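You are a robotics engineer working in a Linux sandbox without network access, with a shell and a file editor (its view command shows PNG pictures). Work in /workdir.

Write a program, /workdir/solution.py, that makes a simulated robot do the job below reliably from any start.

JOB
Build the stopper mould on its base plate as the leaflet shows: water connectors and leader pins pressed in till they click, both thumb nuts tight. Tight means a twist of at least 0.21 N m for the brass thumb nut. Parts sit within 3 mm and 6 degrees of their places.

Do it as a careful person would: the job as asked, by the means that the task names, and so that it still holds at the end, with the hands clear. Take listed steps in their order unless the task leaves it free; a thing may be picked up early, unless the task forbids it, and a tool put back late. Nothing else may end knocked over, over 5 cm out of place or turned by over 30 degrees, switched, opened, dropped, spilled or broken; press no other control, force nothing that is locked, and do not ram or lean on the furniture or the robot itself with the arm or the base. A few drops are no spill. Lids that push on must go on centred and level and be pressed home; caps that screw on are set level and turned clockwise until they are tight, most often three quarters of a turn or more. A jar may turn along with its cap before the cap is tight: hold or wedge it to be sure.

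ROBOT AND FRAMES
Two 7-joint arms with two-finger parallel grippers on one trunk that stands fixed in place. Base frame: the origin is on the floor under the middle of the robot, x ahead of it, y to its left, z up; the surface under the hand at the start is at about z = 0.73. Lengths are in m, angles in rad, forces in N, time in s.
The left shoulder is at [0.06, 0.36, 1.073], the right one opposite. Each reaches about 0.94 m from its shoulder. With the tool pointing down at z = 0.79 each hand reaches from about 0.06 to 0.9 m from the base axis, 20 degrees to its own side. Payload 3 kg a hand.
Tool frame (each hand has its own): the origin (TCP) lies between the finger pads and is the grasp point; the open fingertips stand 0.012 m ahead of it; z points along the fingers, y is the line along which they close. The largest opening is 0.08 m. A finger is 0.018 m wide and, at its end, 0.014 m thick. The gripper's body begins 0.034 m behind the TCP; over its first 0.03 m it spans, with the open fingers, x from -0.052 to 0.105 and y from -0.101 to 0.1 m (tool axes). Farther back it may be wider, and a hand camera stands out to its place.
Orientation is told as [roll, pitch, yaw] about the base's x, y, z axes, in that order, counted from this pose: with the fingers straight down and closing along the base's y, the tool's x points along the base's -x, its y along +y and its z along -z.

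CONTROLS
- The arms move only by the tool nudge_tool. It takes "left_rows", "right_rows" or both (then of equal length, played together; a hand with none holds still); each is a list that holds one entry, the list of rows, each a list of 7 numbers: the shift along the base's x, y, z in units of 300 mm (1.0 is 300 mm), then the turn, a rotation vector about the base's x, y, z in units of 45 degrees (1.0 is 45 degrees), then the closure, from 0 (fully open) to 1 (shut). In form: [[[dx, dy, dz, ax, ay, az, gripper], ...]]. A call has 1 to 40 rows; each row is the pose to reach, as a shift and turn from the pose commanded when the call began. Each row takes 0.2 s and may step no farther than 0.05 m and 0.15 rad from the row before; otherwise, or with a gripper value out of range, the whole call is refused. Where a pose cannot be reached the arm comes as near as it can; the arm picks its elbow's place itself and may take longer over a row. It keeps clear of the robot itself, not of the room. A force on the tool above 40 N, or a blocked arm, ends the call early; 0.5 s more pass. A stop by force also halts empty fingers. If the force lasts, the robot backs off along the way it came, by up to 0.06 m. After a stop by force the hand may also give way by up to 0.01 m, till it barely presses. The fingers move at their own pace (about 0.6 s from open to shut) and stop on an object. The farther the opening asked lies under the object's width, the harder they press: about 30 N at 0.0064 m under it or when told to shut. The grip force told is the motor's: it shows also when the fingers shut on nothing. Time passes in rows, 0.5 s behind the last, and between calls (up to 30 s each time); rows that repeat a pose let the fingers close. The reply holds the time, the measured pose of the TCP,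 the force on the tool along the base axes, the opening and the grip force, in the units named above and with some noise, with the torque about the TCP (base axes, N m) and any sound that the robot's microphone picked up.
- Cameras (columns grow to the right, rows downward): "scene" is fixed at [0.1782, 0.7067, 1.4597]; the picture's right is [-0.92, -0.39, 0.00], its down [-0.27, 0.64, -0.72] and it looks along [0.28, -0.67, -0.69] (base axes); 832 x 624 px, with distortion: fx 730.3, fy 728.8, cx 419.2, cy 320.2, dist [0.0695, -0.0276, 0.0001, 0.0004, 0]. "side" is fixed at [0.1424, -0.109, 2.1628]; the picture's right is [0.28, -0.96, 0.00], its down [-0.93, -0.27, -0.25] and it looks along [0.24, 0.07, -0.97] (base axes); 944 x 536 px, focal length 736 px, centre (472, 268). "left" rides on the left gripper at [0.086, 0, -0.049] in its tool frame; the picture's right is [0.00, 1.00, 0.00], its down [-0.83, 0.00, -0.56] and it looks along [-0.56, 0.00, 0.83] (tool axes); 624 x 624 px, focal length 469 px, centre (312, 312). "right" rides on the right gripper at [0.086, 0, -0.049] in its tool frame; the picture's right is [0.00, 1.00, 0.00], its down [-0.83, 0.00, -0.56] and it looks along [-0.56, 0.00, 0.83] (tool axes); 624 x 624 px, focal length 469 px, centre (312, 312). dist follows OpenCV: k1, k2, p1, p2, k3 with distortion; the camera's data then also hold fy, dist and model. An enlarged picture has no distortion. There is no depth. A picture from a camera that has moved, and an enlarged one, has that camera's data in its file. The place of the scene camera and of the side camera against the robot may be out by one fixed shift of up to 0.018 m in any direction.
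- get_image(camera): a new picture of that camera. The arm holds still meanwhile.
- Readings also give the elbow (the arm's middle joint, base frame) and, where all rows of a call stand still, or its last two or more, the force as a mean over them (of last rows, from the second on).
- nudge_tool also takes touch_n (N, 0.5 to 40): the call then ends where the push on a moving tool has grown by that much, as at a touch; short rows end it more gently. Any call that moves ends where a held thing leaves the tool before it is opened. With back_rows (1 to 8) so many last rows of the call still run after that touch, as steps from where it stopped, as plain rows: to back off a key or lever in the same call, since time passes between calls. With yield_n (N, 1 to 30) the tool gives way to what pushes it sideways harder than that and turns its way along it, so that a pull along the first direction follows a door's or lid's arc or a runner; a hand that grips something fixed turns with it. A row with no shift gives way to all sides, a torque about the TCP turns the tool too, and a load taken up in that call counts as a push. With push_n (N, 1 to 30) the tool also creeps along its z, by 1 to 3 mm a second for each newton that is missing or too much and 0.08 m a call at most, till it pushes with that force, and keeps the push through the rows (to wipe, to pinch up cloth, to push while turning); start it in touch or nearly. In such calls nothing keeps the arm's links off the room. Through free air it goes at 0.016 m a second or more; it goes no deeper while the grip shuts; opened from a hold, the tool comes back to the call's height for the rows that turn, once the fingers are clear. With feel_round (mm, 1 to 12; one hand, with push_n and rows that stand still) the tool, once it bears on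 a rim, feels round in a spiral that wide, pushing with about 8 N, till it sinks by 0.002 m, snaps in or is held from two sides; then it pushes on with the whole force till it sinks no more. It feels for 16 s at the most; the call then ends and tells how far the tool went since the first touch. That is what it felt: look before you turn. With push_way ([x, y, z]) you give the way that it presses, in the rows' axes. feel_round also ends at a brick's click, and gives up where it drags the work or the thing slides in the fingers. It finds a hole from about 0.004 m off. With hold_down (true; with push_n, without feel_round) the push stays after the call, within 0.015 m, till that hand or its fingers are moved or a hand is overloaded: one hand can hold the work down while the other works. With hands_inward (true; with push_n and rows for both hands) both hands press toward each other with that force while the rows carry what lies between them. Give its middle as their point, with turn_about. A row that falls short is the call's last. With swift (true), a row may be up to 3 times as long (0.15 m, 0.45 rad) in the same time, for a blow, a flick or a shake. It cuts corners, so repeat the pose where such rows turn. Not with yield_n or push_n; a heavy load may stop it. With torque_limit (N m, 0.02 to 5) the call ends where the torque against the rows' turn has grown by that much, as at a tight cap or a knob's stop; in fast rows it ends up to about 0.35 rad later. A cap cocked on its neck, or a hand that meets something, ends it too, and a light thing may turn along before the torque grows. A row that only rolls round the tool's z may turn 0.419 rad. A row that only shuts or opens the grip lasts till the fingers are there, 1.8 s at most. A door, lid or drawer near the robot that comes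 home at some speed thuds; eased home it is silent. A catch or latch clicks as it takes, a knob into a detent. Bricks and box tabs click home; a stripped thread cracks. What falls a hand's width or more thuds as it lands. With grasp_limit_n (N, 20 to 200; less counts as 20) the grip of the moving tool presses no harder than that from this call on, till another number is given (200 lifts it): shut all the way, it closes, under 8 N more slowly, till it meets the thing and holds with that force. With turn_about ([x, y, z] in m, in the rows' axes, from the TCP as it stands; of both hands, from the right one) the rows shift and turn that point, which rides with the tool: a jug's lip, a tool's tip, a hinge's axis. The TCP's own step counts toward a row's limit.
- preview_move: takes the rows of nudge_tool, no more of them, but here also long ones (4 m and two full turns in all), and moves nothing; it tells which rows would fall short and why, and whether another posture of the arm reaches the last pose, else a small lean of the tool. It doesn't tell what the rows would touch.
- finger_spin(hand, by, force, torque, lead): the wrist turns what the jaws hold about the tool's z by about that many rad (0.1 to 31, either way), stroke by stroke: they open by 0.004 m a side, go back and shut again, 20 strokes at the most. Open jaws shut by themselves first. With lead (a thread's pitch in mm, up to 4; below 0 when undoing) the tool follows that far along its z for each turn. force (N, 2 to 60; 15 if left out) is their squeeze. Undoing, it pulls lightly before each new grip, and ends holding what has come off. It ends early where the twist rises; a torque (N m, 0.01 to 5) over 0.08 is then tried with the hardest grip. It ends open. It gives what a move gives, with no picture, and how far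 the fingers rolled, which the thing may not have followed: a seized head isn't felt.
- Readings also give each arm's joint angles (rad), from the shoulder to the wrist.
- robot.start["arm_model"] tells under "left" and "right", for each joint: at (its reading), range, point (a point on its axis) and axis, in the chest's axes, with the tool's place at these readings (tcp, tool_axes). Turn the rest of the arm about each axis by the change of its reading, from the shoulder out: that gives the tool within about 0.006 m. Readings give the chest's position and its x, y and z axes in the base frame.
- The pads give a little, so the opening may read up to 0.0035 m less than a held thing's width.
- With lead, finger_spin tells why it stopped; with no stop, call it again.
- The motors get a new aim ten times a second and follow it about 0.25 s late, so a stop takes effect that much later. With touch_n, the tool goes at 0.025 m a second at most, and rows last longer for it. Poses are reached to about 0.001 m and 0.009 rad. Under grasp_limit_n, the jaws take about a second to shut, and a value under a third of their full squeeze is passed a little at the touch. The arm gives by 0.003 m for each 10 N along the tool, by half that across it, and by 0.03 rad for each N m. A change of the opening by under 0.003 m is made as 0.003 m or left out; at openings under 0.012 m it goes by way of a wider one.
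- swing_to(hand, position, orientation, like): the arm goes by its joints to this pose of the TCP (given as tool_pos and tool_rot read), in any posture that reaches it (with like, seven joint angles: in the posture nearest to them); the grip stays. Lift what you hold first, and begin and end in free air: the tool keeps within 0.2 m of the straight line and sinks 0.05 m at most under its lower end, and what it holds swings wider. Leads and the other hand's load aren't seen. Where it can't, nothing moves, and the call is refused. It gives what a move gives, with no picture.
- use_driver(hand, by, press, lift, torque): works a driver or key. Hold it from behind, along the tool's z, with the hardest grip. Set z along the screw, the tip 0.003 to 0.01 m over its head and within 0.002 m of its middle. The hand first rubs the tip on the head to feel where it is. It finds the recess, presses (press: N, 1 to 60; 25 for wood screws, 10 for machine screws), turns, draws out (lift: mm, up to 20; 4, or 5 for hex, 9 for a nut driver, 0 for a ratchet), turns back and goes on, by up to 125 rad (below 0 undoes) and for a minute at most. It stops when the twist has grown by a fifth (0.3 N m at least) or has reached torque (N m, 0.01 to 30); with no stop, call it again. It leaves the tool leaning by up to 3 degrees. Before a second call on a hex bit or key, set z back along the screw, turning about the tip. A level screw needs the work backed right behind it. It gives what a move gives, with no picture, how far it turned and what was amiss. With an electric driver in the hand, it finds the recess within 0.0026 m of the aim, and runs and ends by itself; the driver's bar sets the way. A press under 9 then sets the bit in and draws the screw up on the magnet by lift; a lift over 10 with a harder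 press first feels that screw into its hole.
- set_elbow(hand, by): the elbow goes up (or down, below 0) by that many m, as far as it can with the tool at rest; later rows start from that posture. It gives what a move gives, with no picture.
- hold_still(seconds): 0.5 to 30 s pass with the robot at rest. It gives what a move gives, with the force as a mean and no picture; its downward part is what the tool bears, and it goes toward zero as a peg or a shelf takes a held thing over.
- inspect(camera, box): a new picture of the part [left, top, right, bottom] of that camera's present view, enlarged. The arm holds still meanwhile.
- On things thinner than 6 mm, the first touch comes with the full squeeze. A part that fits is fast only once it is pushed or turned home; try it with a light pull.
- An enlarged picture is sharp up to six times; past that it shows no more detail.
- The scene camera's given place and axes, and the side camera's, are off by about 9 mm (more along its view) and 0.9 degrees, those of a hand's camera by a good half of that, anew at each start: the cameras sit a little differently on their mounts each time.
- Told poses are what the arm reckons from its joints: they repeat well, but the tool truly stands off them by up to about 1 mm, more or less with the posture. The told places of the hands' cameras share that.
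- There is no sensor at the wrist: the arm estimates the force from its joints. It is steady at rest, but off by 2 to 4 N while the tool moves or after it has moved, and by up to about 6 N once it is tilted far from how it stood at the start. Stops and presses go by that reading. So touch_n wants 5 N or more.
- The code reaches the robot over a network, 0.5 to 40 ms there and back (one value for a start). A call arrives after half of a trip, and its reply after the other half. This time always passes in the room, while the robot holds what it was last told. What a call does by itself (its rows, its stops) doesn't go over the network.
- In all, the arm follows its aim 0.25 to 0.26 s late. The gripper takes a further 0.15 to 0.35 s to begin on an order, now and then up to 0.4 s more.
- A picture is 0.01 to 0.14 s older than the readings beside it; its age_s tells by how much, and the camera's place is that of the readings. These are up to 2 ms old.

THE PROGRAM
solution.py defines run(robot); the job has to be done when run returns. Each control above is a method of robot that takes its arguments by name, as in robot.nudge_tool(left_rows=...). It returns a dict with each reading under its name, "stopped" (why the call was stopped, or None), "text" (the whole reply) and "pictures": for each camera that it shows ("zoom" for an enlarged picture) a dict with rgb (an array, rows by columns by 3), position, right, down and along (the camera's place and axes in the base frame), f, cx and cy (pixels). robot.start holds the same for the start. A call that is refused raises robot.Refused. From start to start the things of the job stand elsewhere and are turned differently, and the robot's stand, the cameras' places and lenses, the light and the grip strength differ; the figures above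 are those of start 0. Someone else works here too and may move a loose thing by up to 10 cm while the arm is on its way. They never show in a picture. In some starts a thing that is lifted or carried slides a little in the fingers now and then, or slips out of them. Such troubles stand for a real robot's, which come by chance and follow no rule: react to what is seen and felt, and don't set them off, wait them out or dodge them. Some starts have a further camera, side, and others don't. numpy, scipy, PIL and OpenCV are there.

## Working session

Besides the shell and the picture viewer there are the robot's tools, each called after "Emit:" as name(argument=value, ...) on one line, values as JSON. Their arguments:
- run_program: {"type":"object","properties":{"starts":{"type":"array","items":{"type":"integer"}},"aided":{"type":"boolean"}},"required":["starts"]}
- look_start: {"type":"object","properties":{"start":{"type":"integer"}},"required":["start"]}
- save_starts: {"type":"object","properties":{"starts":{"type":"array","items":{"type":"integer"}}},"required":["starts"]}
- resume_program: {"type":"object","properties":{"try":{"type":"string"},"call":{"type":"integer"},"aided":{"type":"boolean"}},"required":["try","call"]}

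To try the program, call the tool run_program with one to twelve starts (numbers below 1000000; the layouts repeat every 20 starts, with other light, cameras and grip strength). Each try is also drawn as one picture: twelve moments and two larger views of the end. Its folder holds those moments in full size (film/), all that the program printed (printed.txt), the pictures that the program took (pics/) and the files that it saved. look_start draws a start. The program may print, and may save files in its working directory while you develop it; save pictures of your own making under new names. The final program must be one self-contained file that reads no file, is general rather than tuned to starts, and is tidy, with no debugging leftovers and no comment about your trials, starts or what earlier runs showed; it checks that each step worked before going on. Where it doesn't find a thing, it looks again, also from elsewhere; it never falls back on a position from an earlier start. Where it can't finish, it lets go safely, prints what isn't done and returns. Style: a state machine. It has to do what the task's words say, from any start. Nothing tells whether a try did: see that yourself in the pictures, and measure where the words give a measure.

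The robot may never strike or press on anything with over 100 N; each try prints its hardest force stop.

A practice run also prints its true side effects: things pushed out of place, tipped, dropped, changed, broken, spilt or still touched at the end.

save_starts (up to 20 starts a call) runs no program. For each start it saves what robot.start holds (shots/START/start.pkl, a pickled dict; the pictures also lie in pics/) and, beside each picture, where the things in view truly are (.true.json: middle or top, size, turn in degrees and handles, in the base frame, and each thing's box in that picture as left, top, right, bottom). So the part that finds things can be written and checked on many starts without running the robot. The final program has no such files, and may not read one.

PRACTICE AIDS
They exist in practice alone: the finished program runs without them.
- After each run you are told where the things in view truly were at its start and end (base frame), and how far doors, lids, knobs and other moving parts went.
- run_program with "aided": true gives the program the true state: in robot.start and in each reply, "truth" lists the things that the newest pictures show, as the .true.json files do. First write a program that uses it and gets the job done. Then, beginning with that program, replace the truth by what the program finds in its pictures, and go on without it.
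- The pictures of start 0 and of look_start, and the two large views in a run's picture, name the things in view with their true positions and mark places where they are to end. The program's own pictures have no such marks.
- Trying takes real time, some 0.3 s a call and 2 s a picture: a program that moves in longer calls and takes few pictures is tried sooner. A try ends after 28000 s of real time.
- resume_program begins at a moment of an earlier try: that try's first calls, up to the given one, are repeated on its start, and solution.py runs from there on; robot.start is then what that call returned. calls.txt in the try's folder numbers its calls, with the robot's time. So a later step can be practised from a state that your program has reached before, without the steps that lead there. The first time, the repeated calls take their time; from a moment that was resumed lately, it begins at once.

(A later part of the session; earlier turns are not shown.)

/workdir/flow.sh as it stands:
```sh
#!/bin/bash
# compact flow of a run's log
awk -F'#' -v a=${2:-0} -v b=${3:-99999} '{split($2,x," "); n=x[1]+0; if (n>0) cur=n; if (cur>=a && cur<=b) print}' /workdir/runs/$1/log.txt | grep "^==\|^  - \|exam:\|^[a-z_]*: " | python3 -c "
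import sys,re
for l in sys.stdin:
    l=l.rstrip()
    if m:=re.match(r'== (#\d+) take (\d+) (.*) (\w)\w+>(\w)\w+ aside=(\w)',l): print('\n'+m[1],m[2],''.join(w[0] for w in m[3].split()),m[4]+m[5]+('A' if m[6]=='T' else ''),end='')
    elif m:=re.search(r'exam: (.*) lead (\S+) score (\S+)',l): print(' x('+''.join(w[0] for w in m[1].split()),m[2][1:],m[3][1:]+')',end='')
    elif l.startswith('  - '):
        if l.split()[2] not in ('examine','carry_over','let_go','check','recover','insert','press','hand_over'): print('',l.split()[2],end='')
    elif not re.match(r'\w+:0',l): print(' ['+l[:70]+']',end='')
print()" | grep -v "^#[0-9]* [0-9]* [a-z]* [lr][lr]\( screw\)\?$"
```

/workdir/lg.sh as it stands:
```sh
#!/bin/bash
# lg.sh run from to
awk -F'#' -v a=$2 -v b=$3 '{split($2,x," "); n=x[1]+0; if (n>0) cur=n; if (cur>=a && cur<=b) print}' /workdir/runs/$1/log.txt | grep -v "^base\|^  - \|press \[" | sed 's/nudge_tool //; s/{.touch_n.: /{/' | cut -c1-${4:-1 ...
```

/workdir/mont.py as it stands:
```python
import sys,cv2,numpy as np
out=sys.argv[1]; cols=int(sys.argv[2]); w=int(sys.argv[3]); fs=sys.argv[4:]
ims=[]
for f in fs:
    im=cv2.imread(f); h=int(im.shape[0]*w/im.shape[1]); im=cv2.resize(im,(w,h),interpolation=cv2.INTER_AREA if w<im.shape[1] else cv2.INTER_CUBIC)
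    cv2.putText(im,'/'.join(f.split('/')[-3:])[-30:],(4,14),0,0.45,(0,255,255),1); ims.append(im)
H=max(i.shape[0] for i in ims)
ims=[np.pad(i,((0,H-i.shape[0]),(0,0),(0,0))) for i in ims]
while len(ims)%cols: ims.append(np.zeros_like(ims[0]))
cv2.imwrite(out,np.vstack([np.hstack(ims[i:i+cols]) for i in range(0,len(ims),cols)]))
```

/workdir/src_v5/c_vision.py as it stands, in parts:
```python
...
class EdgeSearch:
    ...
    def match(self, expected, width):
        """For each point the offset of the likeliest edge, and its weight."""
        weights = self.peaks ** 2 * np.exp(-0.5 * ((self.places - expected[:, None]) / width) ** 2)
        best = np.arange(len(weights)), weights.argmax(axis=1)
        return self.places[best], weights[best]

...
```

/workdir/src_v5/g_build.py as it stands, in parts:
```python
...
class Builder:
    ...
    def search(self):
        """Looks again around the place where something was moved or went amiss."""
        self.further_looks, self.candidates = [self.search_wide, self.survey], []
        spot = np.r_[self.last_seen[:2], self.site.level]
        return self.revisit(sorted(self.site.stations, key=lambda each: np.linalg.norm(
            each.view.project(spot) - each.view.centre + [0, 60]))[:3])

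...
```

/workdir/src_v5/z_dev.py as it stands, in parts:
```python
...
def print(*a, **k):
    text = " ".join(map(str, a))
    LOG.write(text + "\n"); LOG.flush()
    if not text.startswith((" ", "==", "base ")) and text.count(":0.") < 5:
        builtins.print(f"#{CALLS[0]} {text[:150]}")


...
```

```bash
cd /workdir && bash flow.sh 033_start14 0 600; bash lg.sh 033_start14 235 400 210
```

```text
 locate_base survey x(rs .92 .95) x(tn .88 .95) x(tn .85 .94) x(rs .77 .92) x(cc .62 .80) x(cc .59 .82) x(cc .59 .79) x(rc .50 .75) x(bc .48 .80) x(lp .48 .70) x(lp .41 .60)
#106 0 bc rl [take: DROP blue connector at [  -7.01 -236.73  196.45]] search x(bc .00 .00) x(bc .54 .77)
#172 1 rc rrA set_aside search x(rc .00 .80)
#253 3 ep rrA [take: DROP blue clamp plate at [-18.21   3.47 218.05]] search x(bcp .00 .01) search_wide survey x(bcp .29 .24) x(bcp .37 .29) x(bcp .36 .24) x(bcp .21 .13)
#357 3 ep rr [insert: the right hand was held up (stopped in row 1 (right hand): the] set_aside search x(bcp .58 .87)
#393 3 ep llA set_aside search x(ep .00 .35) x(ep .30 .25) x(ep .28 .28) x(ep .22 .35) search_wide x(ep .29 .48) x(ep .27 .31) x(ep .20 .11) x(ep .20 .12) survey x(ep .34 .33) x(ep .34 .18) x(ep .33 .24) x(ep .32 .31)
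#557 4 ep rr [choose: no ejector pin is to be seen] search x(ep .29 .23) x(ep .27 .18)
    #235 check: score 0.79 shift [0.05 0.05 0.05] tilt 0.2 base [-0.01  0.01 -0.06]
== #235 take 2 black ejector plate right>right aside=False
    #240 take: score 0.75 edges 0.75 moved [-0.16 -0.53  0.  ] turn 0.0
    #242 t=412 right {8} z=0.7472 F=[-0.2, 0.8, 1.8] w=0.0637 g=0.0  
    #243 t=413 right {} z=0.7471 F=[-0.3, 0.4, 0.6] w=0.0559 g=27.3  
    #244 t=415 right {20} z=0.7764 F=[-0.4, 1.7, -1.7] w=0.0559 g=27.2  
    #247 t=424 right {8} z=0.8268 F=[0.5, 1.6, -1.6] w=0.0559 g=26.9  
    #248 held: near 0.55 far 0.56 [0.36 0.87] shift [0.21 0.33 0.35] turn 0.0
    #250 t=430 right {10} z=0.7767 F=[-0.8, 1.5, -1.9] w=0.0559 g=26.8  
    short -0.7
    #251 t=432 right {} z=0.7768 F=[-1.5, 1.1, 0.8] w=0.0649 g=0.0  
    #253 check: score 0.84 shift [ 0.32  0.05 -0.52] tilt 0.3 base [ 0.03 -0.2   0.11]
== #253 take 3 ejector pin right>right aside=True
    #257 take: score 0.97 edges 0.97 moved [-0.03  0.47  0.  ] turn 0.0
    #259 t=445 right {8} z=0.7435 F=[0.4, 2.7, 0.5] w=0.0649 g=0.0  
    #260 t=447 right {} z=0.7436 F=[0.6, 2.6, 1.1] w=0.0559 g=26.8  
    #261 t=449 right {20} z=0.7738 F=[0.2, 1.5, -1.2] w=0.0559 g=26.9  
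    #264 t=453 right {} z=0.9629 F=[1.2, 1.9, 0.5] w=0.0676 g=0.0  {'heard': 'thud'}
take: DROP blue clamp plate at [-18.21   3.47 218.05]
    #265 t=454 right {} z=0.9627 F=[1.2, 1.9, 0.5] w=0.0 g=20.5  
    #266 t=456 right {} z=0.9627 F=[1.3, 1.8, 0.4] w=0.008 g=0.1  
    #283 exam: blue clamp plate lead 1.00 score 0.01 at [675.46 -12.55 733.85] rise 1.00 moved [ 1.28 -3.17  0.  ]
rrp:0.88 rb:0.83 scp:0.82 rb:0.78 lr:0.73 pr:0.70 ep:0.63 ep:0.56 ep:0.53 rs:0.95 tn:0.95 tn:0.94 rs:0.92 cc:0.80 cc:0.82 cc:0.79 lp:0.70 lp:0.60
rrp:0.88 rb:0.83 scp:0.82 rb:0.78 lr:0.73 pr:0.70 ep:0.63 ep:0.56 ep:0.53 rs:0.95 tn:0.95 tn:0.94 rs:0.92 cc:0.80 cc:0.82 cc:0.79 lp:0.70 lp:0.60
    #339 exam: blue clamp plate lead 0.29 score 0.24 at [ 623.47 -509.36  764.39] rise 0.99 moved [24.96 25.03 30.55]
    #345 exam: blue clamp plate lead 0.37 score 0.29 at [ 568.58 -508.03  759.78] rise 0.99 moved [ 2.33 26.02 25.93]
    #351 exam: blue clamp plate lead 0.36 score 0.24 at [ 520.58 -512.54  756.91] rise 0.98 moved [-15.7   21.42  23.06]
    #357 exam: blue clamp plate lead 0.21 score 0.13 at [ 563.53 -496.93  733.85] rise 1.00 moved [-2.75 -1.02  0.  ]
rrp:0.88 rb:0.83 scp:0.82 rb:0.78 lr:0.73 pr:0.70 ep:0.63 ep:0.56 ep:0.53 rs:0.95 tn:0.95 tn:0.94 rs:0.92 cc:0.80 cc:0.82 cc:0.79 lp:0.70 lp:0.60
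== #357 take 3 ejector pin right>right aside=False
    #360 take: score 0.72 edges 0.72 moved [-0.02  1.1   0.  ] turn 0.0
    #362 t=594 right {8} z=0.8155 F=[-0.1, 1.3, 1.7] w=0.0166 g=0.0  
    #363 t=595 right {} z=0.8155 F=[0.0, 1.1, 1.9] w=0.0074 g=26.6  
    #364 t=597 right {20} z=0.8453 F=[0.1, 1.5, 0.9] w=0.0074 g=27.0  
    #367 t=606 right {8} z=0.8701 F=[-1.1, 2.0, 1.3] w=0.0074 g=27.0 TOUCH 
    #369 held: near 0.45 far 0.45 [0.36 0.31] shift [-0.07  0.29  0.21] turn 0.3
    #371 t=610 right {} z=0.8703 F=[-0.8, 0.6, 6.5] w=0.0074 g=26.8 the force on the tool passed its limit at 55 N (the readings are from after the stop); the 
insert: the right hand was held up (stopped in row 1 (right hand): the force on the tool passed its limit at 55 N (the readings are from after the stop); the commanded pose is now the measured one)
    #376 t=622 right {6} z=0.8204 F=[0.6, 0.5, 1.4] w=0.0074 g=26.9 TOUCH 
    #377 t=623 right {} z=0.8203 F=[0.3, 0.3, 1.1] w=0.0163 g=0.1  
    #393 exam: blue clamp plate lead 0.58 score 0.87 at [673.14  -4.42 733.75] rise 1.00 moved [  2.12 -25.61  -0.1 ]
rrp:0.88 rb:0.83 scp:0.82 rb:0.78 lr:0.73 pr:0.70 ep:0.63 ep:0.56 rs:0.95 tn:0.95 tn:0.94 rs:0.92 cc:0.80 cc:0.82 cc:0.79 lp:0.70 lp:0.60 ep:0.60 bcp:0.87
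== #393 take 3 ejector pin left>left aside=True
    #396 take: score 0.89 edges 0.89 moved [-0.17 -0.17  0.  ] turn 0.0
    #398 t=659 left {8} z=0.7437 F=[-0.1, 1.8, 0.3] w=0.0639 g=0.0  
    #399 t=660 left {} z=0.7435 F=[-0.3, 2.3, 0.1] w=0.0559 g=27.1  
    #400 t=662 left {20} z=0.7734 F=[-0.5, 1.8, -3.3] w=0.0559 g=27.0  
```

```bash
cd /workdir && bash lg.sh 033_start6 222 262 210; bash flow.sh 033_start6 
```

```text
    #223 take: score 0.79 edges 0.79 moved [-0.53  1.42  0.  ] turn 0.0
    #225 t=375 right {8} z=0.816 F=[-1.3, 0.5, -0.4] w=0.016 g=0.0  
    #226 t=376 right {} z=0.8162 F=[-1.2, 0.8, -0.4] w=0.007 g=39.9  
    #227 t=378 right {20} z=0.8456 F=[-0.8, 0.2, -1.0] w=0.007 g=40.3  
    #230 t=390 right {8} z=0.8551 F=[-0.8, -0.3, -1.2] w=0.007 g=40.1  
    #231 held: near 0.51 far 0.61 [12.55 12.5 ] shift [ 0.87 -0.25 -0.19] turn 0.5
    #234 t=401 right {8} z=0.8644 F=[-1.1, -0.2, -1.2] w=0.007 g=39.6  
    #235 held: near 0.61 far 0.65 [1.08 4.45] shift [-0.4  -0.85 -0.51] turn 0.2
    #237 t=405 right {10} z=0.8433 F=[-1.1, -0.8, -1.5] w=0.007 g=40.7  
    short -0.9
    #238 t=407 right {} z=0.8433 F=[-0.8, 0.0, 0.0] w=0.016 g=0.0  
    #240 check: score 0.37 shift [-0.24 -0.06 -0.45] tilt 0.7 base [-0.37 -0.71 -0.1 ]
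    #244 check: score 0.13 shift [-0.09  0.03 -0.41] tilt 0.7 base [-0.81 -0.41  0.62]
    #246 check: score 0.10 shift [-0.14 -0.09  5.71] tilt 0.2 base [ 0.15 -0.64  0.38]
check: the ejector pin is not at its place
    #262 exam: ejector pin lead 0.37 score 0.58 at [580.37  76.5  764.34] rise -0.04 moved [-7.23 -1.63 14.  ]
 locate_base survey x(tn .93 .95) x(tn .90 .95) x(rs .84 .96) x(rs .84 .97) x(cc .79 .90) x(cc .71 .91) x(bc .66 .88) x(cc .66 .90) x(rc .64 .89) x(lp .57 .78) x(lp .47 .78)
#219 4 ep rr [check: the ejector pin is not at its place] search x(ep .37 .58) x(ep .24 .15) x(ep .22 .32) x(ep .22 .34) search_wide x(ep .36 .23) x(ep .36 .57) x(ep .31 .20) x(ep .28 .29) survey x(ep .35 .33) x(ep .31 .14) x(ep .31 .09) x(ep .30 .37)
#384 4 ep rr [insert: the ejector pin does not go in] set_aside search
#439 4 ep rr [insert: the ejector pin does not go in] [insert: the ejector pin does not go in] set_aside [set_aside: the right hand was held up (stopped in row 5 (right hand): ] search x(ep .00 .19) x(ep .34 .13) x(ep .34 .41) x(ep .26 .18) x(ep .24 .46) x(ep .23 .17) search_wide x(ep .00 .61) x(ep .33 .45) x(ep .31 .34) x(ep .28 .22) x(ep .24 .46) x(ep .24 .19) survey x(ep .35 .27) x(ep .34 .39) x(ep .33 .53) x(ep .31 .02) x(ep .31 .16) x(ep .30 .16)
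#698 4 ep llA set_aside search x(ep .00 .65) x(ep .28 .32) x(ep .26 .15) x(ep .21 .21) x(ep .21 .19) x(ep .21 .13)
#789 5 ep rrA set_aside search x(ep .00 .65) x(ep .29 .19) x(ep .27 .14)
#893 8 rs rr [take: the right hand was held up (stopped in row 6 (right hand): the h] search x(rs .00 .00) x(rs .96 .97)
#944 9 rb ll [take: DROP riser block at [-33.05  12.92 232.25]] search x(rb .00 .00) x(rb .41 .81)
#999 10 rb rl [hand_over: the riser block is not to be made out between the fingers] [insert: the riser block does not go in] set_aside [set_aside: there is no room to set the riser block down] [insert: the riser block does not go in] set_aside [set_aside: there is no room to set the riser block down] [insert: the riser block does not go in] set_aside [set_aside: there is no room to set the riser block down] [insert: the riser block does not go in] finish
```

```bash
cd /workdir && ls runs/033_start6/dev_02[2-6]* runs/033_start14/dev_03[3-9]* ; python3 mont.py v/m1.png 3 520 runs/033_start6/dev_0231_held.jpg runs/033_start6/dev_0235_held.jpg runs/033_start6/dev_0240_check.jpg runs/033_start6/dev_0244_check.jpg runs/033_start6/dev_0246_check.jpg runs/033_start6/dev_0262_exam.jpg
```

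```text
runs/033_start14/dev_0339_exam.jpg
runs/033_start14/dev_0345_exam.jpg
runs/033_start14/dev_0351_exam.jpg
runs/033_start14/dev_0357_exam.jpg
runs/033_start14/dev_0360_take.jpg
runs/033_start14/dev_0369_held.jpg
runs/033_start14/dev_0387_masks.jpg
runs/033_start14/dev_0393_exam.jpg
runs/033_start14/dev_0396_take.jpg
runs/033_start6/dev_0223_take.jpg
runs/033_start6/dev_0231_held.jpg
runs/033_start6/dev_0235_held.jpg
runs/033_start6/dev_0240_check.jpg
runs/033_start6/dev_0244_check.jpg
runs/033_start6/dev_0246_check.jpg
runs/033_start6/dev_0256_masks.jpg
runs/033_start6/dev_0262_exam.jpg
runs/033_start6/dev_0269_exam.jpg
```

View /workdir/v/m1.png

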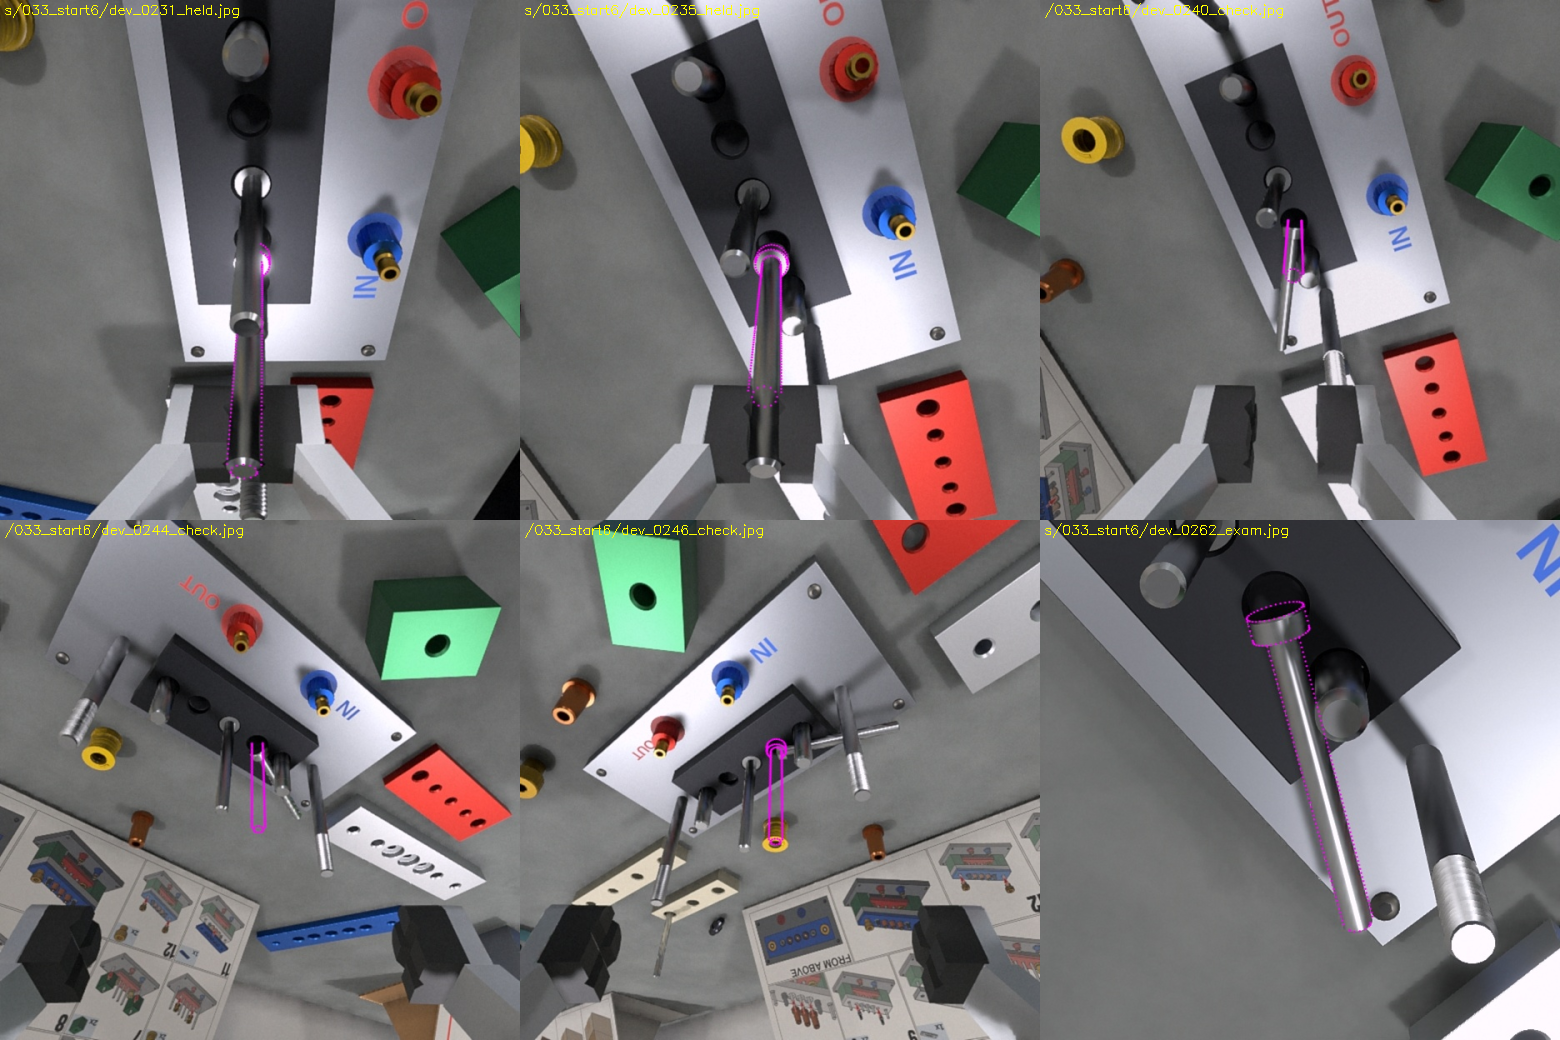

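```bash
cd /workdir && cat src/d_find.py
```

```text
# ---------------------------------------------------------------- finding things

FAINT, PLAUSIBLE, SURE, CLEAR, BEYOND_DOUBT = 0.2, 0.4, 0.6, 0.7, 0.8
STRAY = 0.15


class Overview:
    """Several views of the bench, laid together as if seen from straight above.
    Things are looked for only so far as they may stray from an area, if one is given."""

    STEP = 1.5 * MM

    def __init__(self, views, level, area):
        eyes = np.array([view.eye[:2] for view in views])
        self.views, self.level, self.low = views, level, eyes.min(axis=0) - [0.15, 0.22]
        self.size = tuple(np.ceil((eyes.max(axis=0) + [0.3, 0.22] - self.low) / self.STEP).astype(int))
        cells = np.dstack(np.meshgrid(*map(np.arange, self.size))) * self.STEP + self.low
        points = np.insert(cells, 2, level, axis=-1)
        self.within = ~self.cover([]) if area is None else cv2.distanceTransform(
            np.uint8(~self.cover([area])), cv2.DIST_L2, 3) < STRAY / self.STEP
        self.sheets = []
        for view in views:
            seen = view.shows(points[::4, ::4].reshape(-1, 3)).reshape(points[::4, ::4].shape[:2])
            seen = cv2.erode(cv2.resize(seen.astype(np.float32), self.size), np.ones((5, 5)))
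            left, top, width, height = cv2.boundingRect(np.uint8(seen > 0))
            seen, pixels = seen[top:top + height, left:left + width], view.project(points[top:top + height, left:left + width])
            rgb, heeded = sample(cv2.GaussianBlur(view.rgb, (0, 0), 0.8), pixels), sample(view.heeded, pixels) * seen / 255
            edges = bearings(structure(rgb / view.white, 0.6), 3 * view.faint) * heeded[..., None]
            self.sheets.append((view, np.array([left, top]), np.dstack([edges, seen]).astype(np.float16), rgb))

    def layer(self, height, colour):
        """Edge directions and one colour's presence at a height above the bench. Steel shows by its glints."""
        total = np.zeros((*self.size[::-1], 4), np.float32)
        for view, corner, edges, rgb in self.sheets:
            edges, ratio = np.float32(edges), 1 - height / (view.eye[2] - self.level)
            warp = np.c_[np.eye(2) * ratio, (view.eye[:2] - self.low) / self.STEP * (1 - ratio) + corner * ratio]
            glints = cv2.dilate(np.hypot(edges[..., 0], edges[..., 1]), np.ones((2, 2)))
            paint = glints if colour == "steel" else colour_match(colour, rgb / view.white, view.level) * edges[..., 2]
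            total += cv2.warpAffine(np.dstack([edges, paint]).astype(np.float32), warp, self.size)
        return total[..., [0, 1, 3]] / np.maximum(total[..., 2:3], 1)

    def cover(self, polygons):
        """The cells that these polygons cover."""
        mask = np.zeros(self.size[::-1], np.uint8)
        for polygon in polygons:
            cv2.fillConvexPoly(mask, np.rint((polygon - self.low) / self.STEP).astype(np.int32), 1)
        return mask > 0

    def floors(self, known):
        """The heights at which a thing may rest, each with its free cells: the bench's, then the plates' and racks'."""
        tops = np.array([thing.top - self.level for thing in known])
        flat = np.array([isinstance(thing.kind.shape, Block) for thing in known])
        found = [(0.0, self.within & ~self.cover(thing.footprint(2 * MM) for thing in known))]
        for height in np.unique(np.round(tops[flat], 3)):
            under, over = (itertools.compress(known, chosen)
                           for chosen in (flat & (np.abs(tops - height) < MM), tops > height + 3 * MM))
            found.append((height, self.cover(thing.footprint(8 * MM) for thing in under)
                          & ~self.cover(thing.footprint() for thing in over)))
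        return [(height, free) for height, free in found if free.any()]

    def guesses(self, kind, attitude, floor, free):
        """The poses at which a resting thing's outline and colour suit the free cells, as (merit, pose)."""
        shape = kind.shape
        rest = shift(z=floor) @ shape.attitudes()[attitude]
        above = carry(inverse(rest), Z * 5.0)
        edges = shape.edges(above)
        points, tangents = carry(rest, edges[:, :3]), edges[:, 3:] @ rest[:3, :3].T
        if isinstance(shape, Turned) and attitude != "lying":
            radii = np.hypot(points[:, 0], points[:, 1])
            plain = np.abs(points[:, 2] - points[radii > 0.9 * radii.max(), 2].max()) < 3 * MM
        else:
            plain = points[:, 2] > carry(rest, Z * shape.half)[2] - MM
        points, tangents = points[plain], tangents[plain]
        weights = rarity(tangents)[:, None] * (1 - tangents[:, 2:] ** 2)
        colour, low, high = kind.paint[0]
        skin = carry(rest, shape.skin(above, low * MM, high * MM))
        around = np.insert(trace(Thing(kind, rest).footprint(5 * MM), 2 * MM), 2, 0, axis=1)
        radius = np.linalg.norm(around, axis=1).max()
        reach = int(radius / self.STEP) + 3
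        left, top, width, height = cv2.boundingRect(free.astype(np.uint8))
        layer = cv2.copyMakeBorder(self.layer(np.median(points[:, 2]), colour), *[reach] * 4, cv2.BORDER_CONSTANT)
        layer = layer[top:top + height + 2 * reach, left:left + width + 2 * reach]
        if isinstance(shape, Block):
            yaws = np.linspace(0, np.pi, int(np.pi * radius / (4 * MM)), endpoint=False)
        else:
            layer[..., 2] -= long_patches(layer[..., 2], int(1.3 * reach))
            yaws = np.linspace(0, 2 * np.pi, int(radius / MM), endpoint=False) if attitude == "lying" else [0.0]
        best, best_yaw = np.full((height, width), -1, np.float32), np.zeros((height, width))
        correlate = correlator(layer)
        for yaw in yaws:
            template = np.zeros((2 * reach + 1, 2 * reach + 1, 3), np.float32)
            doubled = 2 * (np.arctan2(tangents[:, 1], tangents[:, 0]) + yaw)
            directions = np.c_[np.cos(doubled), np.sin(doubled), 0 * doubled] * weights
            for marks, values in ((points, directions), (skin, 0.5 * Z), (around, -0.6 * Z)):
                cells = np.rint(carry(spin(Z, yaw), marks) / self.STEP).astype(int) + reach
                np.add.at(template, (cells[:, 1], cells[:, 0]), values / max(len(marks), 1))
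            merit = correlate(cv2.GaussianBlur(template, (0, 0), 0.7))[:height, :width]
            best_yaw[merit > best] = yaw
            best = np.maximum(best, merit)
        best[~free[top:top + height, left:left + width]] = -1
        peaks = np.argwhere((best == cv2.dilate(best, np.ones((9, 9)))) & (best > 0.12))
        return [(best[row, column], shift(*self.low + self.STEP * np.array([left + column, top + row]), self.level)
                 @ spin(Z, best_yaw[row, column]) @ rest) for row, column in sorted(peaks, key=lambda at: -best[*at])[:16]]

    def leads(self, kind, known, upset):
        """Where a thing of this kind may be. An upset one may rest any way up, and on other things."""
        ways = itertools.product(kind.shape.attitudes() if upset else [kind.rests], self.floors(known)[:None if upset else 1])
        guesses = [guess for attitude, (floor, free) in ways for guess in self.guesses(kind, attitude, floor, free)]
        solids = [(thing.kind.shape, thing.frame) for thing in known]
        found = []
        for merit, frame in sorted(guesses, key=lambda guess: -guess[0])[:40]:
            lead = Thing(kind, frame)
            lead = settle(lead, self.views, others=solids_near(solids, lead.middle) if upset else ())
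            found.append(Thing(kind, lead.frame, (lead.score + merit) / 2) if upset else lead)
            if not upset and len({tuple(each.middle.round(2)) for each in found if each.score > CLEAR}) > kind.count + 1:
                break
        return [lead for lead in found if lead.score > FAINT]


def correlator(image):
    """A function that correlates an image with a template, summed over the channels."""
    rows, columns = map(cv2.getOptimalDFTSize, image.shape[:2])

    def spectra(source):
        return [cv2.dft(cv2.copyMakeBorder(plane, 0, rows - plane.shape[0], 0, columns - plane.shape[1], cv2.BORDER_CONSTANT),
                        nonzeroRows=len(plane)) for plane in cv2.split(source)]

    own = spectra(image)
    return lambda template: cv2.idft(sum(cv2.mulSpectrums(a, b, 0, conjB=True) for a, b in zip(own, spectra(template))),
                                     flags=cv2.DFT_SCALE | cv2.DFT_REAL_OUTPUT)


def solids_near(solids, point):
    """Those of some (shape, pose) that may hide a point from a camera above it."""
    return [(shape, frame) for shape, frame in solids
            if np.linalg.norm(carry(frame, Z * shape.half) - point) < np.linalg.norm(shape.half) + 0.08]


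def long_patches(image, reach):
    """The part of an image's brightness that belongs to patches at least twice this long."""
    opened = []
    for angle in np.arange(8) * np.pi / 8:
        end = np.rint(reach * np.array([np.cos(angle), np.sin(angle)])).astype(int)
        kernel = cv2.line(np.zeros((2 * reach + 1,) * 2, np.uint8), reach - end, reach + end, 1)
        opened.append(cv2.morphologyEx(image, cv2.MORPH_OPEN, kernel))
    return np.max(opened, axis=0)


def nearest_views(views, point):
    return sorted((view for view in views if view.shows(point[None])[0]),
                  key=lambda view: np.linalg.norm(view.eye - point))[:4]


def graded(kind, frame, views, others=()):
    """A thing, scored by how well its edges and its colours show. Each view may be a little off,
    and a glare may hide the colours in some."""
    shares, counts, paints = [], [], []
    for view in views:
        own = fit(kind.shape, frame, [view], freedoms([(X, 0.5 * MM), (Y, 0.5 * MM)]), 1.5 * MM, others)
        share, count = support(kind.shape, own, [view], 0.6 * MM, others, even=True)
        shares, counts = shares + [share], counts + [count]
        paints.append(paint_match(kind, own, view, others) if count else 0)
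    if not any(counts):
        return Thing(kind, frame)
    paint = (np.average(paints, weights=counts) + max(paints)) / 2
    return Thing(kind, frame, np.average(shares, weights=counts) * np.clip(0.2 + 2 * paint, 0, 1))


def by_score(thing):
    return thing.score


def settle(thing, views, reach=5 * MM, others=()):
    """Shifts and turns a resting thing to suit the views, and scores it. One that lies is tried both ways round."""
    shape, views = thing.kind.shape, nearest_views(views, thing.middle)
    ways = freedoms([(X, reach), (Y, reach)], [(Z, 0.15 if thing.has_heading else 0)])
    starts = [thing] + [thing.turned(rotation(Z * np.pi))] * int(thing.lies and not shape.reversible)
    return max((graded(thing.kind, fit(shape, start.frame, views, ways, reach, others, thing.middle), views, others)
                for start in starts), key=by_score)


def settle_around(thing, views, others):
    """The same for a thing that may have moved or rolled a little."""
    found = settle(thing, views, 4 * MM, others)
    for angle in np.arange(6) * np.pi / 3:
        if found.score < CLEAR:
            start = Thing(thing.kind, shift(6 * MM * np.cos(angle), 6 * MM * np.sin(angle)) @ thing.frame)
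            found = max(found, settle(start, views, 4 * MM, others), key=lambda option: option.score + 0.03 * (option is found))
    return max(found, settle(found, views, 2 * MM, others), key=by_score) if found.lies else found


def shows_bore(frame, view):
    """Whether the upper end of a standing connector is the one with the bore."""
    frames = np.array([shift(x, y) @ frame for x, y in itertools.product(np.linspace(-4, 4, 21) * MM, repeat=2)])
    return any(support(CONNECTOR_BORE, frames[i], [view], 0.4 * MM)[0] > CLEAR
               for i in np.argsort(-promise(CONNECTOR_BORE, frames, [view], 0.2 * MM))[:8])


def faced(thing, views, others):
    """A part whose faces differ mainly by their holes, turned over if the face that shows is the other one."""
    def evidence(frame):
        share, count = support(shape, frame, views, 0.6 * MM, others)
        return (share - 0.3) * count

    shape, wrong = thing.kind.shape, False
    over = thing.frame @ shift(z=shape.height) @ spin(X, np.pi)
    if isinstance(shape, Block) and not shape.reversible:
        wrong = evidence(over) > evidence(thing.frame) + 5
    elif shape is CONNECTOR and not thing.lies and views:
        wrong = thing.stands != any(shows_bore(thing.frame if thing.stands else over, view) for view in views)
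    return Thing(thing.kind, over, thing.score) if wrong else thing


def leaning_poses(thing, views, others):
    """Poses at which a thing may lean on something, from ever finer samples round the most promising ones."""
    shape = thing.kind.shape
    tilt = min(15 * MM / shape.half.max(), 0.3)
    spread = np.array([9 * MM] * 3 + [tilt, tilt, tilt * isinstance(shape, Block)])
    samples = np.random.default_rng(0).normal(size=(4000, 6))
    samples[0] = 0
    frames = thing.frame[None]
    for fineness in (1, 0.4, 0.16):
        twists, motions = samples * spread * fineness, np.tile(np.eye(4), (len(samples), 1, 1))
        motions[:, :3, :3] = Rotation.from_rotvec(twists[:, 3:]).as_matrix()
        motions[:, :3, 3] = twists[:, :3] + Z * shape.half - motions[:, :3, :3] @ (Z * shape.half)
        frames = frames[np.arange(len(samples)) % len(frames)] @ motions
        frames = frames[np.argsort(-promise(shape, frames, views, (0.3 + 1.5 * fineness) * MM, others))[:20]]
    return frames[::4]


def tumbled(thing):
    """A thing in all the attitudes and headings in which it may rest at its spot."""
    shape = thing.kind.shape
    spot = shift(*thing.middle[:2], carry(thing.frame, shape.corners(0))[:, 2].min())
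    starts = [Thing(thing.kind, spot @ rest) for rest in shape.attitudes().values()]
    return [start.turned(rotation(Z * yaw)) for start in starts for yaw in np.arange(8 if start.has_heading else 1) * np.pi / 8]


def locate(leads, views, others, level):
    """The thing that close views show at some leads. It may also lean on something that stands at this level."""
    resting = max((settle_around(lead, views, others) for lead in leads), key=by_score)
    if FAINT < resting.score < BEYOND_DOUBT and resting.kind.shape.half.max() < 0.03:
        other = max((settle(start, views, 4 * MM, others) for start in tumbled(resting)), key=by_score)
        if other.score > resting.score + 0.03:
            resting = settle_around(other, views, others)
    if resting.score > CLEAR or len(views) < 2:
        return faced(resting, views, others)
    kind, shape = resting.kind, resting.kind.shape
    ways = freedoms([(axis, 2 * MM) for axis in (X, Y, Z)], [(axis, 3 * MM / shape.half.max()) for axis in (X, Y, Z)])
    starts = [lead.turned(rotation(Z * half)) for lead in leads for half in (0, np.pi)[:1 + lead.lies]]
    frames = [fit(shape, frame, views, ways, 3 * MM, others, Thing(kind, frame).middle)
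              for start in starts for frame in leaning_poses(start, views, others)]
    frames = [frame for frame in frames if carry(frame, shape.corners(0))[:, 2].min() > level - 2 * MM]
    best = max(frames, key=lambda frame: support(shape, frame, views, 0.6 * MM, others, even=True)[0], default=resting.frame)
    leaning = graded(kind, best, views, others)
    return faced(leaning if leaning.score > resting.score + 0.1 else resting, views, others)


def find_in_fingers(shape, frame, tool, views, others):
    """The pose of a held part, which may have slid or swung between the pads, or None."""
    x, y, z = tool[:3, :3].T
    ways = freedoms([(x, 1.5 * MM), (y, MM), (z, 1.5 * MM)], [(x, 0.01), (y, 0.02), (z, 0.01)])

    def merit(option, tolerance=0.4 * MM):
        distance, angle = gap(option, frame)
        return support(shape, option, views, tolerance, others)[0] - 6 * distance - 0.15 * angle

    slides = itertools.product(np.arange(-9, 10, 3) * MM, np.arange(-6, 13, 3) * MM, np.arange(-32, 33, 4) * DEG)
    starts = [tool @ shift(dx, 0, dz) @ spin(Y, swing) @ inverse(tool) @ frame for dx, dz, swing in slides]
    starts = [frame, *sorted(starts, key=lambda option: -merit(option, 1.2 * MM))[:16]]
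    near, *far = (fit(shape, start, views, ways, 3 * MM, others, tool[:3, 3]) for start in starts)
    far = max(far, key=merit)
    dev_view("held", views[0], [(shape, near)], f"near {merit(near):.2f} far {merit(far):.2f} {np.array(gap(far, frame)) / (MM, DEG)} shift {(near[:3, 3] - frame[:3, 3]) @ tool[:3, :3] * 1e3} turn {gap(near, frame)[1] / DEG:.1f}", others)  # DEV
    if merit(far) > max(merit(near) + 0.1, 0.75 * PLAUSIBLE):
        return far
    return near if merit(near) > FAINT else None


def relief(view, partner, level, solids):
    """Points on whatever else stands about, from two pictures taken a little apart."""
    def detail(source):
        grey = cv2.pyrDown(source.image.mean(axis=2))
        return grey - cv2.GaussianBlur(grey, (0, 0), 3)

    def lens(source):
        return np.array([[source.focal, 0, source.centre[0]], [0, source.focal, source.centre[1]], [0, 0, 2]]) / 2

    def window(image):
        return cv2.blur(image, (7, 7))

    first, second = detail(view), detail(partner)
    between = inverse(partner.camera) @ view.camera
    step = 2 / (view.focal * np.linalg.norm(between[:3, 3]))
    nearness = np.arange(0.7, 7.5, step)
    energy = window(first * first)
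    likeness = np.zeros((len(nearness), *first.shape), np.float32)
    for layer, value in zip(likeness, nearness):
        warp = lens(partner) @ (between[:3, :3] + value * np.outer(between[:3, 3], Z)) @ np.linalg.inv(lens(view))
        warped = cv2.warpPerspective(second, warp, first.shape[::-1], flags=cv2.WARP_INVERSE_MAP | cv2.INTER_LINEAR)
        layer[:] = 2 * window(first * warped) / (energy + window(warped * warped) + 2)
    best = np.array([row.argmax(axis=0) + 1 for row in likeness[1:-1].swapaxes(0, 1)])
    before, at, after = np.take_along_axis(likeness, best + np.array([-1, 0, 1])[:, None, None], 0)
    np.put_along_axis(likeness, np.clip(best + np.arange(-2, 3)[:, None, None], 0, len(nearness) - 1), -1, 0)
    rival = likeness.max(axis=0)
    fine = np.clip(0.5 * (before - after) / np.minimum(before - 2 * at + after, -1e-6), -0.5, 0.5)
    pixels = 2 * np.dstack(np.meshgrid(*map(np.arange, first.shape[::-1])))
    rays = np.insert((pixels - view.centre) / view.focal, 2, 1, axis=-1)
    points = carry(view.camera, rays / (nearness[best] + fine * step)[..., None])
    smooth = np.abs(best - cv2.medianBlur(best.astype(np.uint8), 9)) <= 1
    sure = ((at > 0.75) & (at > rival + 0.12) & smooth & (points[..., 2] > level + 14 * MM)).astype(np.uint8)
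    for known, margin in ((view.screens, MM), (solids, 12 * MM)):
        for shape, frame in known:
            cv2.fillConvexPoly(sure, np.rint(view.outline(shape, frame, margin) / 2).astype(np.int32), 0)
    _, patches, facts, _ = cv2.connectedComponentsWithStats(cv2.morphologyEx(sure, cv2.MORPH_OPEN, np.ones((3, 3))))
    return points[(patches > 0) & (facts[patches, cv2.CC_STAT_AREA] > 300)]
```

```bash
cd /workdir && cat > /tmp/h.py <<'EOF'
import glob,re
import collections
n=collections.Counter()
for d in sorted(glob.glob('runs/02[6789]_*')+glob.glob('runs/03[2-9]_*')):
    try: L=open(d+'/log.txt').read().splitlines()
    except: continue
    for i,l in enumerate(L):
        m=re.match(r'== #(\d+) take \d+ (.*) (\w+>\w+) aside=(\w+)',l)
        if m: kind=m[2]
        m=re.match(r'  - #\d+ (\w+)',l)
        if m: state=m[1]
        m=re.search(r'#(\d+) held: near (\S+) far (\S+) \[ *(\S+) +(\S+) *\]',l)
        if m:
            n[kind]+=1
            near,far,dist,ang=map(float,m.groups()[1:])
            if far>near+0.06 and (dist>3 or ang>3) or near<0.33:
                nxt=[x.strip()[:70] for x in L[i+1:i+14] if 'short' in x or 'check:' in x or not x.startswith((' ','='))][:2]
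                print(d[5:],m[1],kind,state,near,far,dist,ang,'FAR' if far>max(near+.1,.3)-0.005 else '',nxt)
print(n)
EOF
python3 /tmp/h.py
```

```text
026_start30 227 ejector pin insert 0.58 0.68 4.3 4.48 FAR ['short 0.6', '#232 check: score 0.87 shift [0.16 0.01 0.23] tilt 0.4 base [ 0.23  0.']
026_start30 244 ejector pin insert 0.58 0.64 1.42 4.56  ['short 0.1', '#249 check: score 0.80 shift [0.12 0.05 0.11] tilt 0.1 base [ 0.03  0.']
026_start34 326 red retainer plate insert 0.19 0.83 7.19 0.86 FAR ['short -0.9', '#335 check: score 0.95 shift [-0.1  -0.12 -0.3 ] tilt 0.2 base [-0.22 ']
026_start34 690 copper core hand_over 0.55 0.64 2.07 3.71  ['short -0.5', '#704 check: score 0.93 shift [ 0.14 -0.02  0.3 ] tilt 0.6 base [ 0.25 ']
026_start34 699 copper core insert 0.74 0.83 1.99 5.17  ['short -0.5', '#704 check: score 0.93 shift [ 0.14 -0.02  0.3 ] tilt 0.6 base [ 0.25 ']
027_start26 441 leader pin insert 0.61 0.67 0.85 3.25  ['short 9.4']
027_start28 353 ejector pin insert 0.58 0.66 12.23 0.38  ['short 15.7', 'short 16.2']
027_start28 361 ejector pin insert 0.62 0.7 4.44 3.96  ['short 15.8', 'short 16.6']
027_start28 369 ejector pin insert 0.44 0.61 9.91 1.09 FAR ['short 2.2', 'short 1.5']
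027_start29 214 black ejector plate insert 0.39 0.71 5.76 0.83 FAR ['short -0.8', '#223 check: score 0.91 shift [-0.11  0.18  0.36] tilt 0.3 base [0.06 0']
027_start29 612 copper core insert 0.3 0.7 13.77 4.38 FAR ['short 1.6', '#621 check: score 0.93 shift [ 0.28 -0.17  1.88] tilt 1.3 base [-0.18 ']
027_start36 129 blue connector insert 0.23 0.27 1.16 3.93  ['insert: the right hand was held up (stopped in row 1 (right hand): the', '#134 check: score 0.21 shift [ 0.07  0.03 12.34] tilt 0.7 base [-0.05 ']
028_start20 594 copper core insert 0.45 0.76 3.48 1.23 FAR ['short 0.9', '#599 check: score 0.95 shift [0.17 0.05 0.77] tilt 0.6 base [ 0.1  -0.']
028_start31 571 blue clamp plate insert 0.14 0.79 6.48 0.23 FAR ['carry_over: the left hand does not hold the blue clamp plate as it sho', '#579 check: score 0.34 shift [-0.36 -0.05 -0.36] tilt 0.7 base [ 0.05 ']
028_start32 463 copper core insert 0.48 0.81 4.4 0.95 FAR ['short 0.5', '#472 check: score 0.95 shift [ 0.44 -0.01  0.48] tilt 0.8 base [-0.04 ']
028_start37 1146 return spring insert 0.4 0.47 5.8 4.72  ['short 12.4', 'base [459.75 -39.96 745.  ] 89.79745206026499 clutter 9124']
028_start37 1150 return spring insert 0.38 0.5 7.27 3.67 FAR ['base [459.75 -39.96 745.  ] 89.79745206026499 clutter 9124', 'rb:0.93 bcp:0.90 rb:0.89 scp:0.87 lr:0.79 pr:0.79 tn:0.96 tn:0.95 cc:0']
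029_start40 608 riser block insert 0.34 0.86 7.67 0.26 FAR ['short -0.7', '#613 check: score 0.95 shift [ 0.    0.07 -0.97] tilt 0.0 base [-0.12 ']
029_start42 325 blue connector hand_over 0.3 0.52 1.62 5.01 FAR ['short 6.3']
029_start42 427 black ejector plate insert 0.35 0.52 5.11 0.27 FAR ['short -0.4', '#432 check: score 0.85 shift [ 0.16 -0.21 -0.02] tilt 0.3 base [-0.   ']
029_start42 642 leader pin hand_over 0.29 0.29 1.3 0.44  ["carry_over: the right arm's swing was cut short (stopped (right hand):"]
029_start43 261 ejector pin insert 0.66 0.75 1.87 3.61  ['short -0.1', '#266 check: score 0.79 shift [ 0.02 -0.01  0.17] tilt 0.1 base [-0.11 ']
029_start44 367 riser block insert 0.44 0.85 3.83 0.39 FAR ['short -0.6', '#372 check: score 0.93 shift [ 0.11 -0.24 -0.71] tilt 0.5 base [-0.55 ']
029_start44 459 leader pin hand_over 0.31 0.32 2.7 0.3  ['short 9.2']
029_start46 285 ejector pin hand_over 0.55 0.65 4.36 4.41 FAR ['short -0.5', '#299 check: score 0.77 shift [0.16 0.02 0.02] tilt 0.0 base [ 0.76  0.']
029_start46 383 riser block insert 0.31 0.83 13.51 0.95 FAR ['short -0.8', '#388 check: score 0.91 shift [ 0.04 -0.17 -0.19] tilt 0.7 base [ 1.04 ']
029_start46 593 thumb nut insert 0.26 0.87 3.92 0.87 FAR ['short 10.4', '#598 check: score 0.88 shift [ 0.15 -0.13 10.64] tilt 0.7 base [-0.48 ']
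029_start47 543 blue clamp plate insert 0.35 0.85 6.66 4.5 FAR ['short 31.8', 'short -1.4']
029_start47 547 blue clamp plate insert 0.47 0.91 4.12 0.46 FAR ['short -1.4', '#552 check: score 0.94 shift [-0.14 -0.41 -0.18] tilt 0.2 base [ 0.02 ']
029_start49 392 riser block insert 0.36 0.83 5.73 1.4 FAR ['short -1.2', '#397 check: score 0.95 shift [ 0.02 -0.13 -0.72] tilt 0.2 base [-0.24 ']
029_start49 409 silver core plate insert 0.11 0.68 6.2 0.12 FAR ['short 0.3', '#414 check: score 0.89 shift [ 0.25 -0.11 -0.85] tilt 0.4 base [-0.19 ']
029_start50 130 blue connector hand_over 0.48 0.55 3.45 1.83  ['short 8.1']
029_start50 496 leader pin insert 0.39 0.51 3.76 0.26 FAR ['short 8.7']
032_start51 425 silver core plate insert 0.15 0.67 6.6 0.33 FAR ['short -0.3', '#430 check: score 0.88 shift [ 0.5  -0.05 -0.51] tilt 0.5 base [-0.54 ']
032_start52 340 riser block insert 0.29 0.89 10.35 0.45 FAR ['short -1.3', '#345 check: score 0.96 shift [-0.03  0.35 -0.18] tilt 0.1 base [-0.04 ']
032_start54 361 ejector pin insert 0.6 0.66 3.92 0.26  ['short -0.6', '#366 check: score 0.80 shift [ 0.02 -0.04 -0.29] tilt 0.4 base [0.08 0']
032_start55 289 ejector pin insert 0.6 0.67 4.29 4.36  ['short 2.2', 'short 2.1']
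032_start55 297 ejector pin insert 0.6 0.66 3.51 0.59  ['short 8.3', 'short 1.7']
032_start55 457 riser block insert 0.37 0.85 7.64 7.67 FAR ['short -0.4', '#462 check: score 0.93 shift [-0.08  0.02 -0.3 ] tilt 0.7 base [ 0.53 ']
032_start56 120 blue connector hand_over 0.58 0.65 1.79 3.52  ['short 8.3']
032_start56 180 red connector hand_over 0.57 0.63 0.52 3.73  ['short 8.2']
032_start62 375 riser block insert 0.3 0.87 7.68 1.36 FAR ['short -0.4', '#380 check: score 0.96 shift [-0.03 -0.04 -0.58] tilt 0.1 base [-0.09 ']
033_start11 439 ejector pin insert 0.51 0.61 7.56 11.7 FAR ['short 3.1', 'short 8.6']
033_start11 447 ejector pin insert 0.5 0.62 9.0 12.28 FAR ['short 8.0', 'short 7.5']
033_start11 2001 blue clamp plate insert 0.13 0.79 6.62 0.18 FAR ['short 0.2', '#2006 check: score 0.97 shift [-0.12 -0.1   0.04] tilt 0.1 base [-0.09']
033_start13 232 black ejector plate insert 0.42 0.67 5.27 1.12 FAR ['short -1.1', '#237 check: score 0.90 shift [-0.12 -0.06  0.24] tilt 0.5 base [-0.03 ']
033_start18 440 ejector pin insert 0.74 0.82 4.54 3.51  ['short 8.1', 'short -0.6']
033_start18 444 ejector pin insert 0.7 0.81 4.4 3.67 FAR ['short -0.6', '#449 check: score 0.87 shift [-0.49 -0.22  0.04] tilt 0.1 base [-0.12 ']
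033_start6 162 red connector hand_over 0.53 0.6 3.69 1.34  ['short 8.5']
033_start6 231 ejector pin insert 0.51 0.61 12.55 12.5 FAR ['short -0.9', '#240 check: score 0.37 shift [-0.24 -0.06 -0.45] tilt 0.7 base [-0.37 ']
033_start6 870 red retainer plate insert 0.68 0.86 4.76 0.49 FAR ['short -0.7', '#875 check: score 0.97 shift [0.51 0.03 0.26] tilt 0.1 base [0.59 1.04']
033_start6 1014 riser block hand_over 0.18 0.3 12.38 32.79 FAR ['hand_over: the riser block is not to be made out between the fingers', 'short 82.7']
033_start6 1024 riser block hand_over 0.23 0.32 6.47 32.04  ['short 82.7']
033_start6 1033 riser block insert 0.19 0.4 7.88 8.88 FAR ['short 82.7', 'short 12.8']
033_start6 1037 riser block insert 0.44 0.65 20.58 33.13 FAR ['short 12.8', 'short 12.5']
Counter({'ejector pin': 266, 'leader pin': 176, 'return spring': 131, 'riser block': 130, 'copper core': 130, 'blue connector': 110, 'red connector': 106, 'thumb nut': 82, 'silver core plate': 67, 'black ejector plate': 57, 'red retainer plate': 48, 'blue clamp plate': 48})
```

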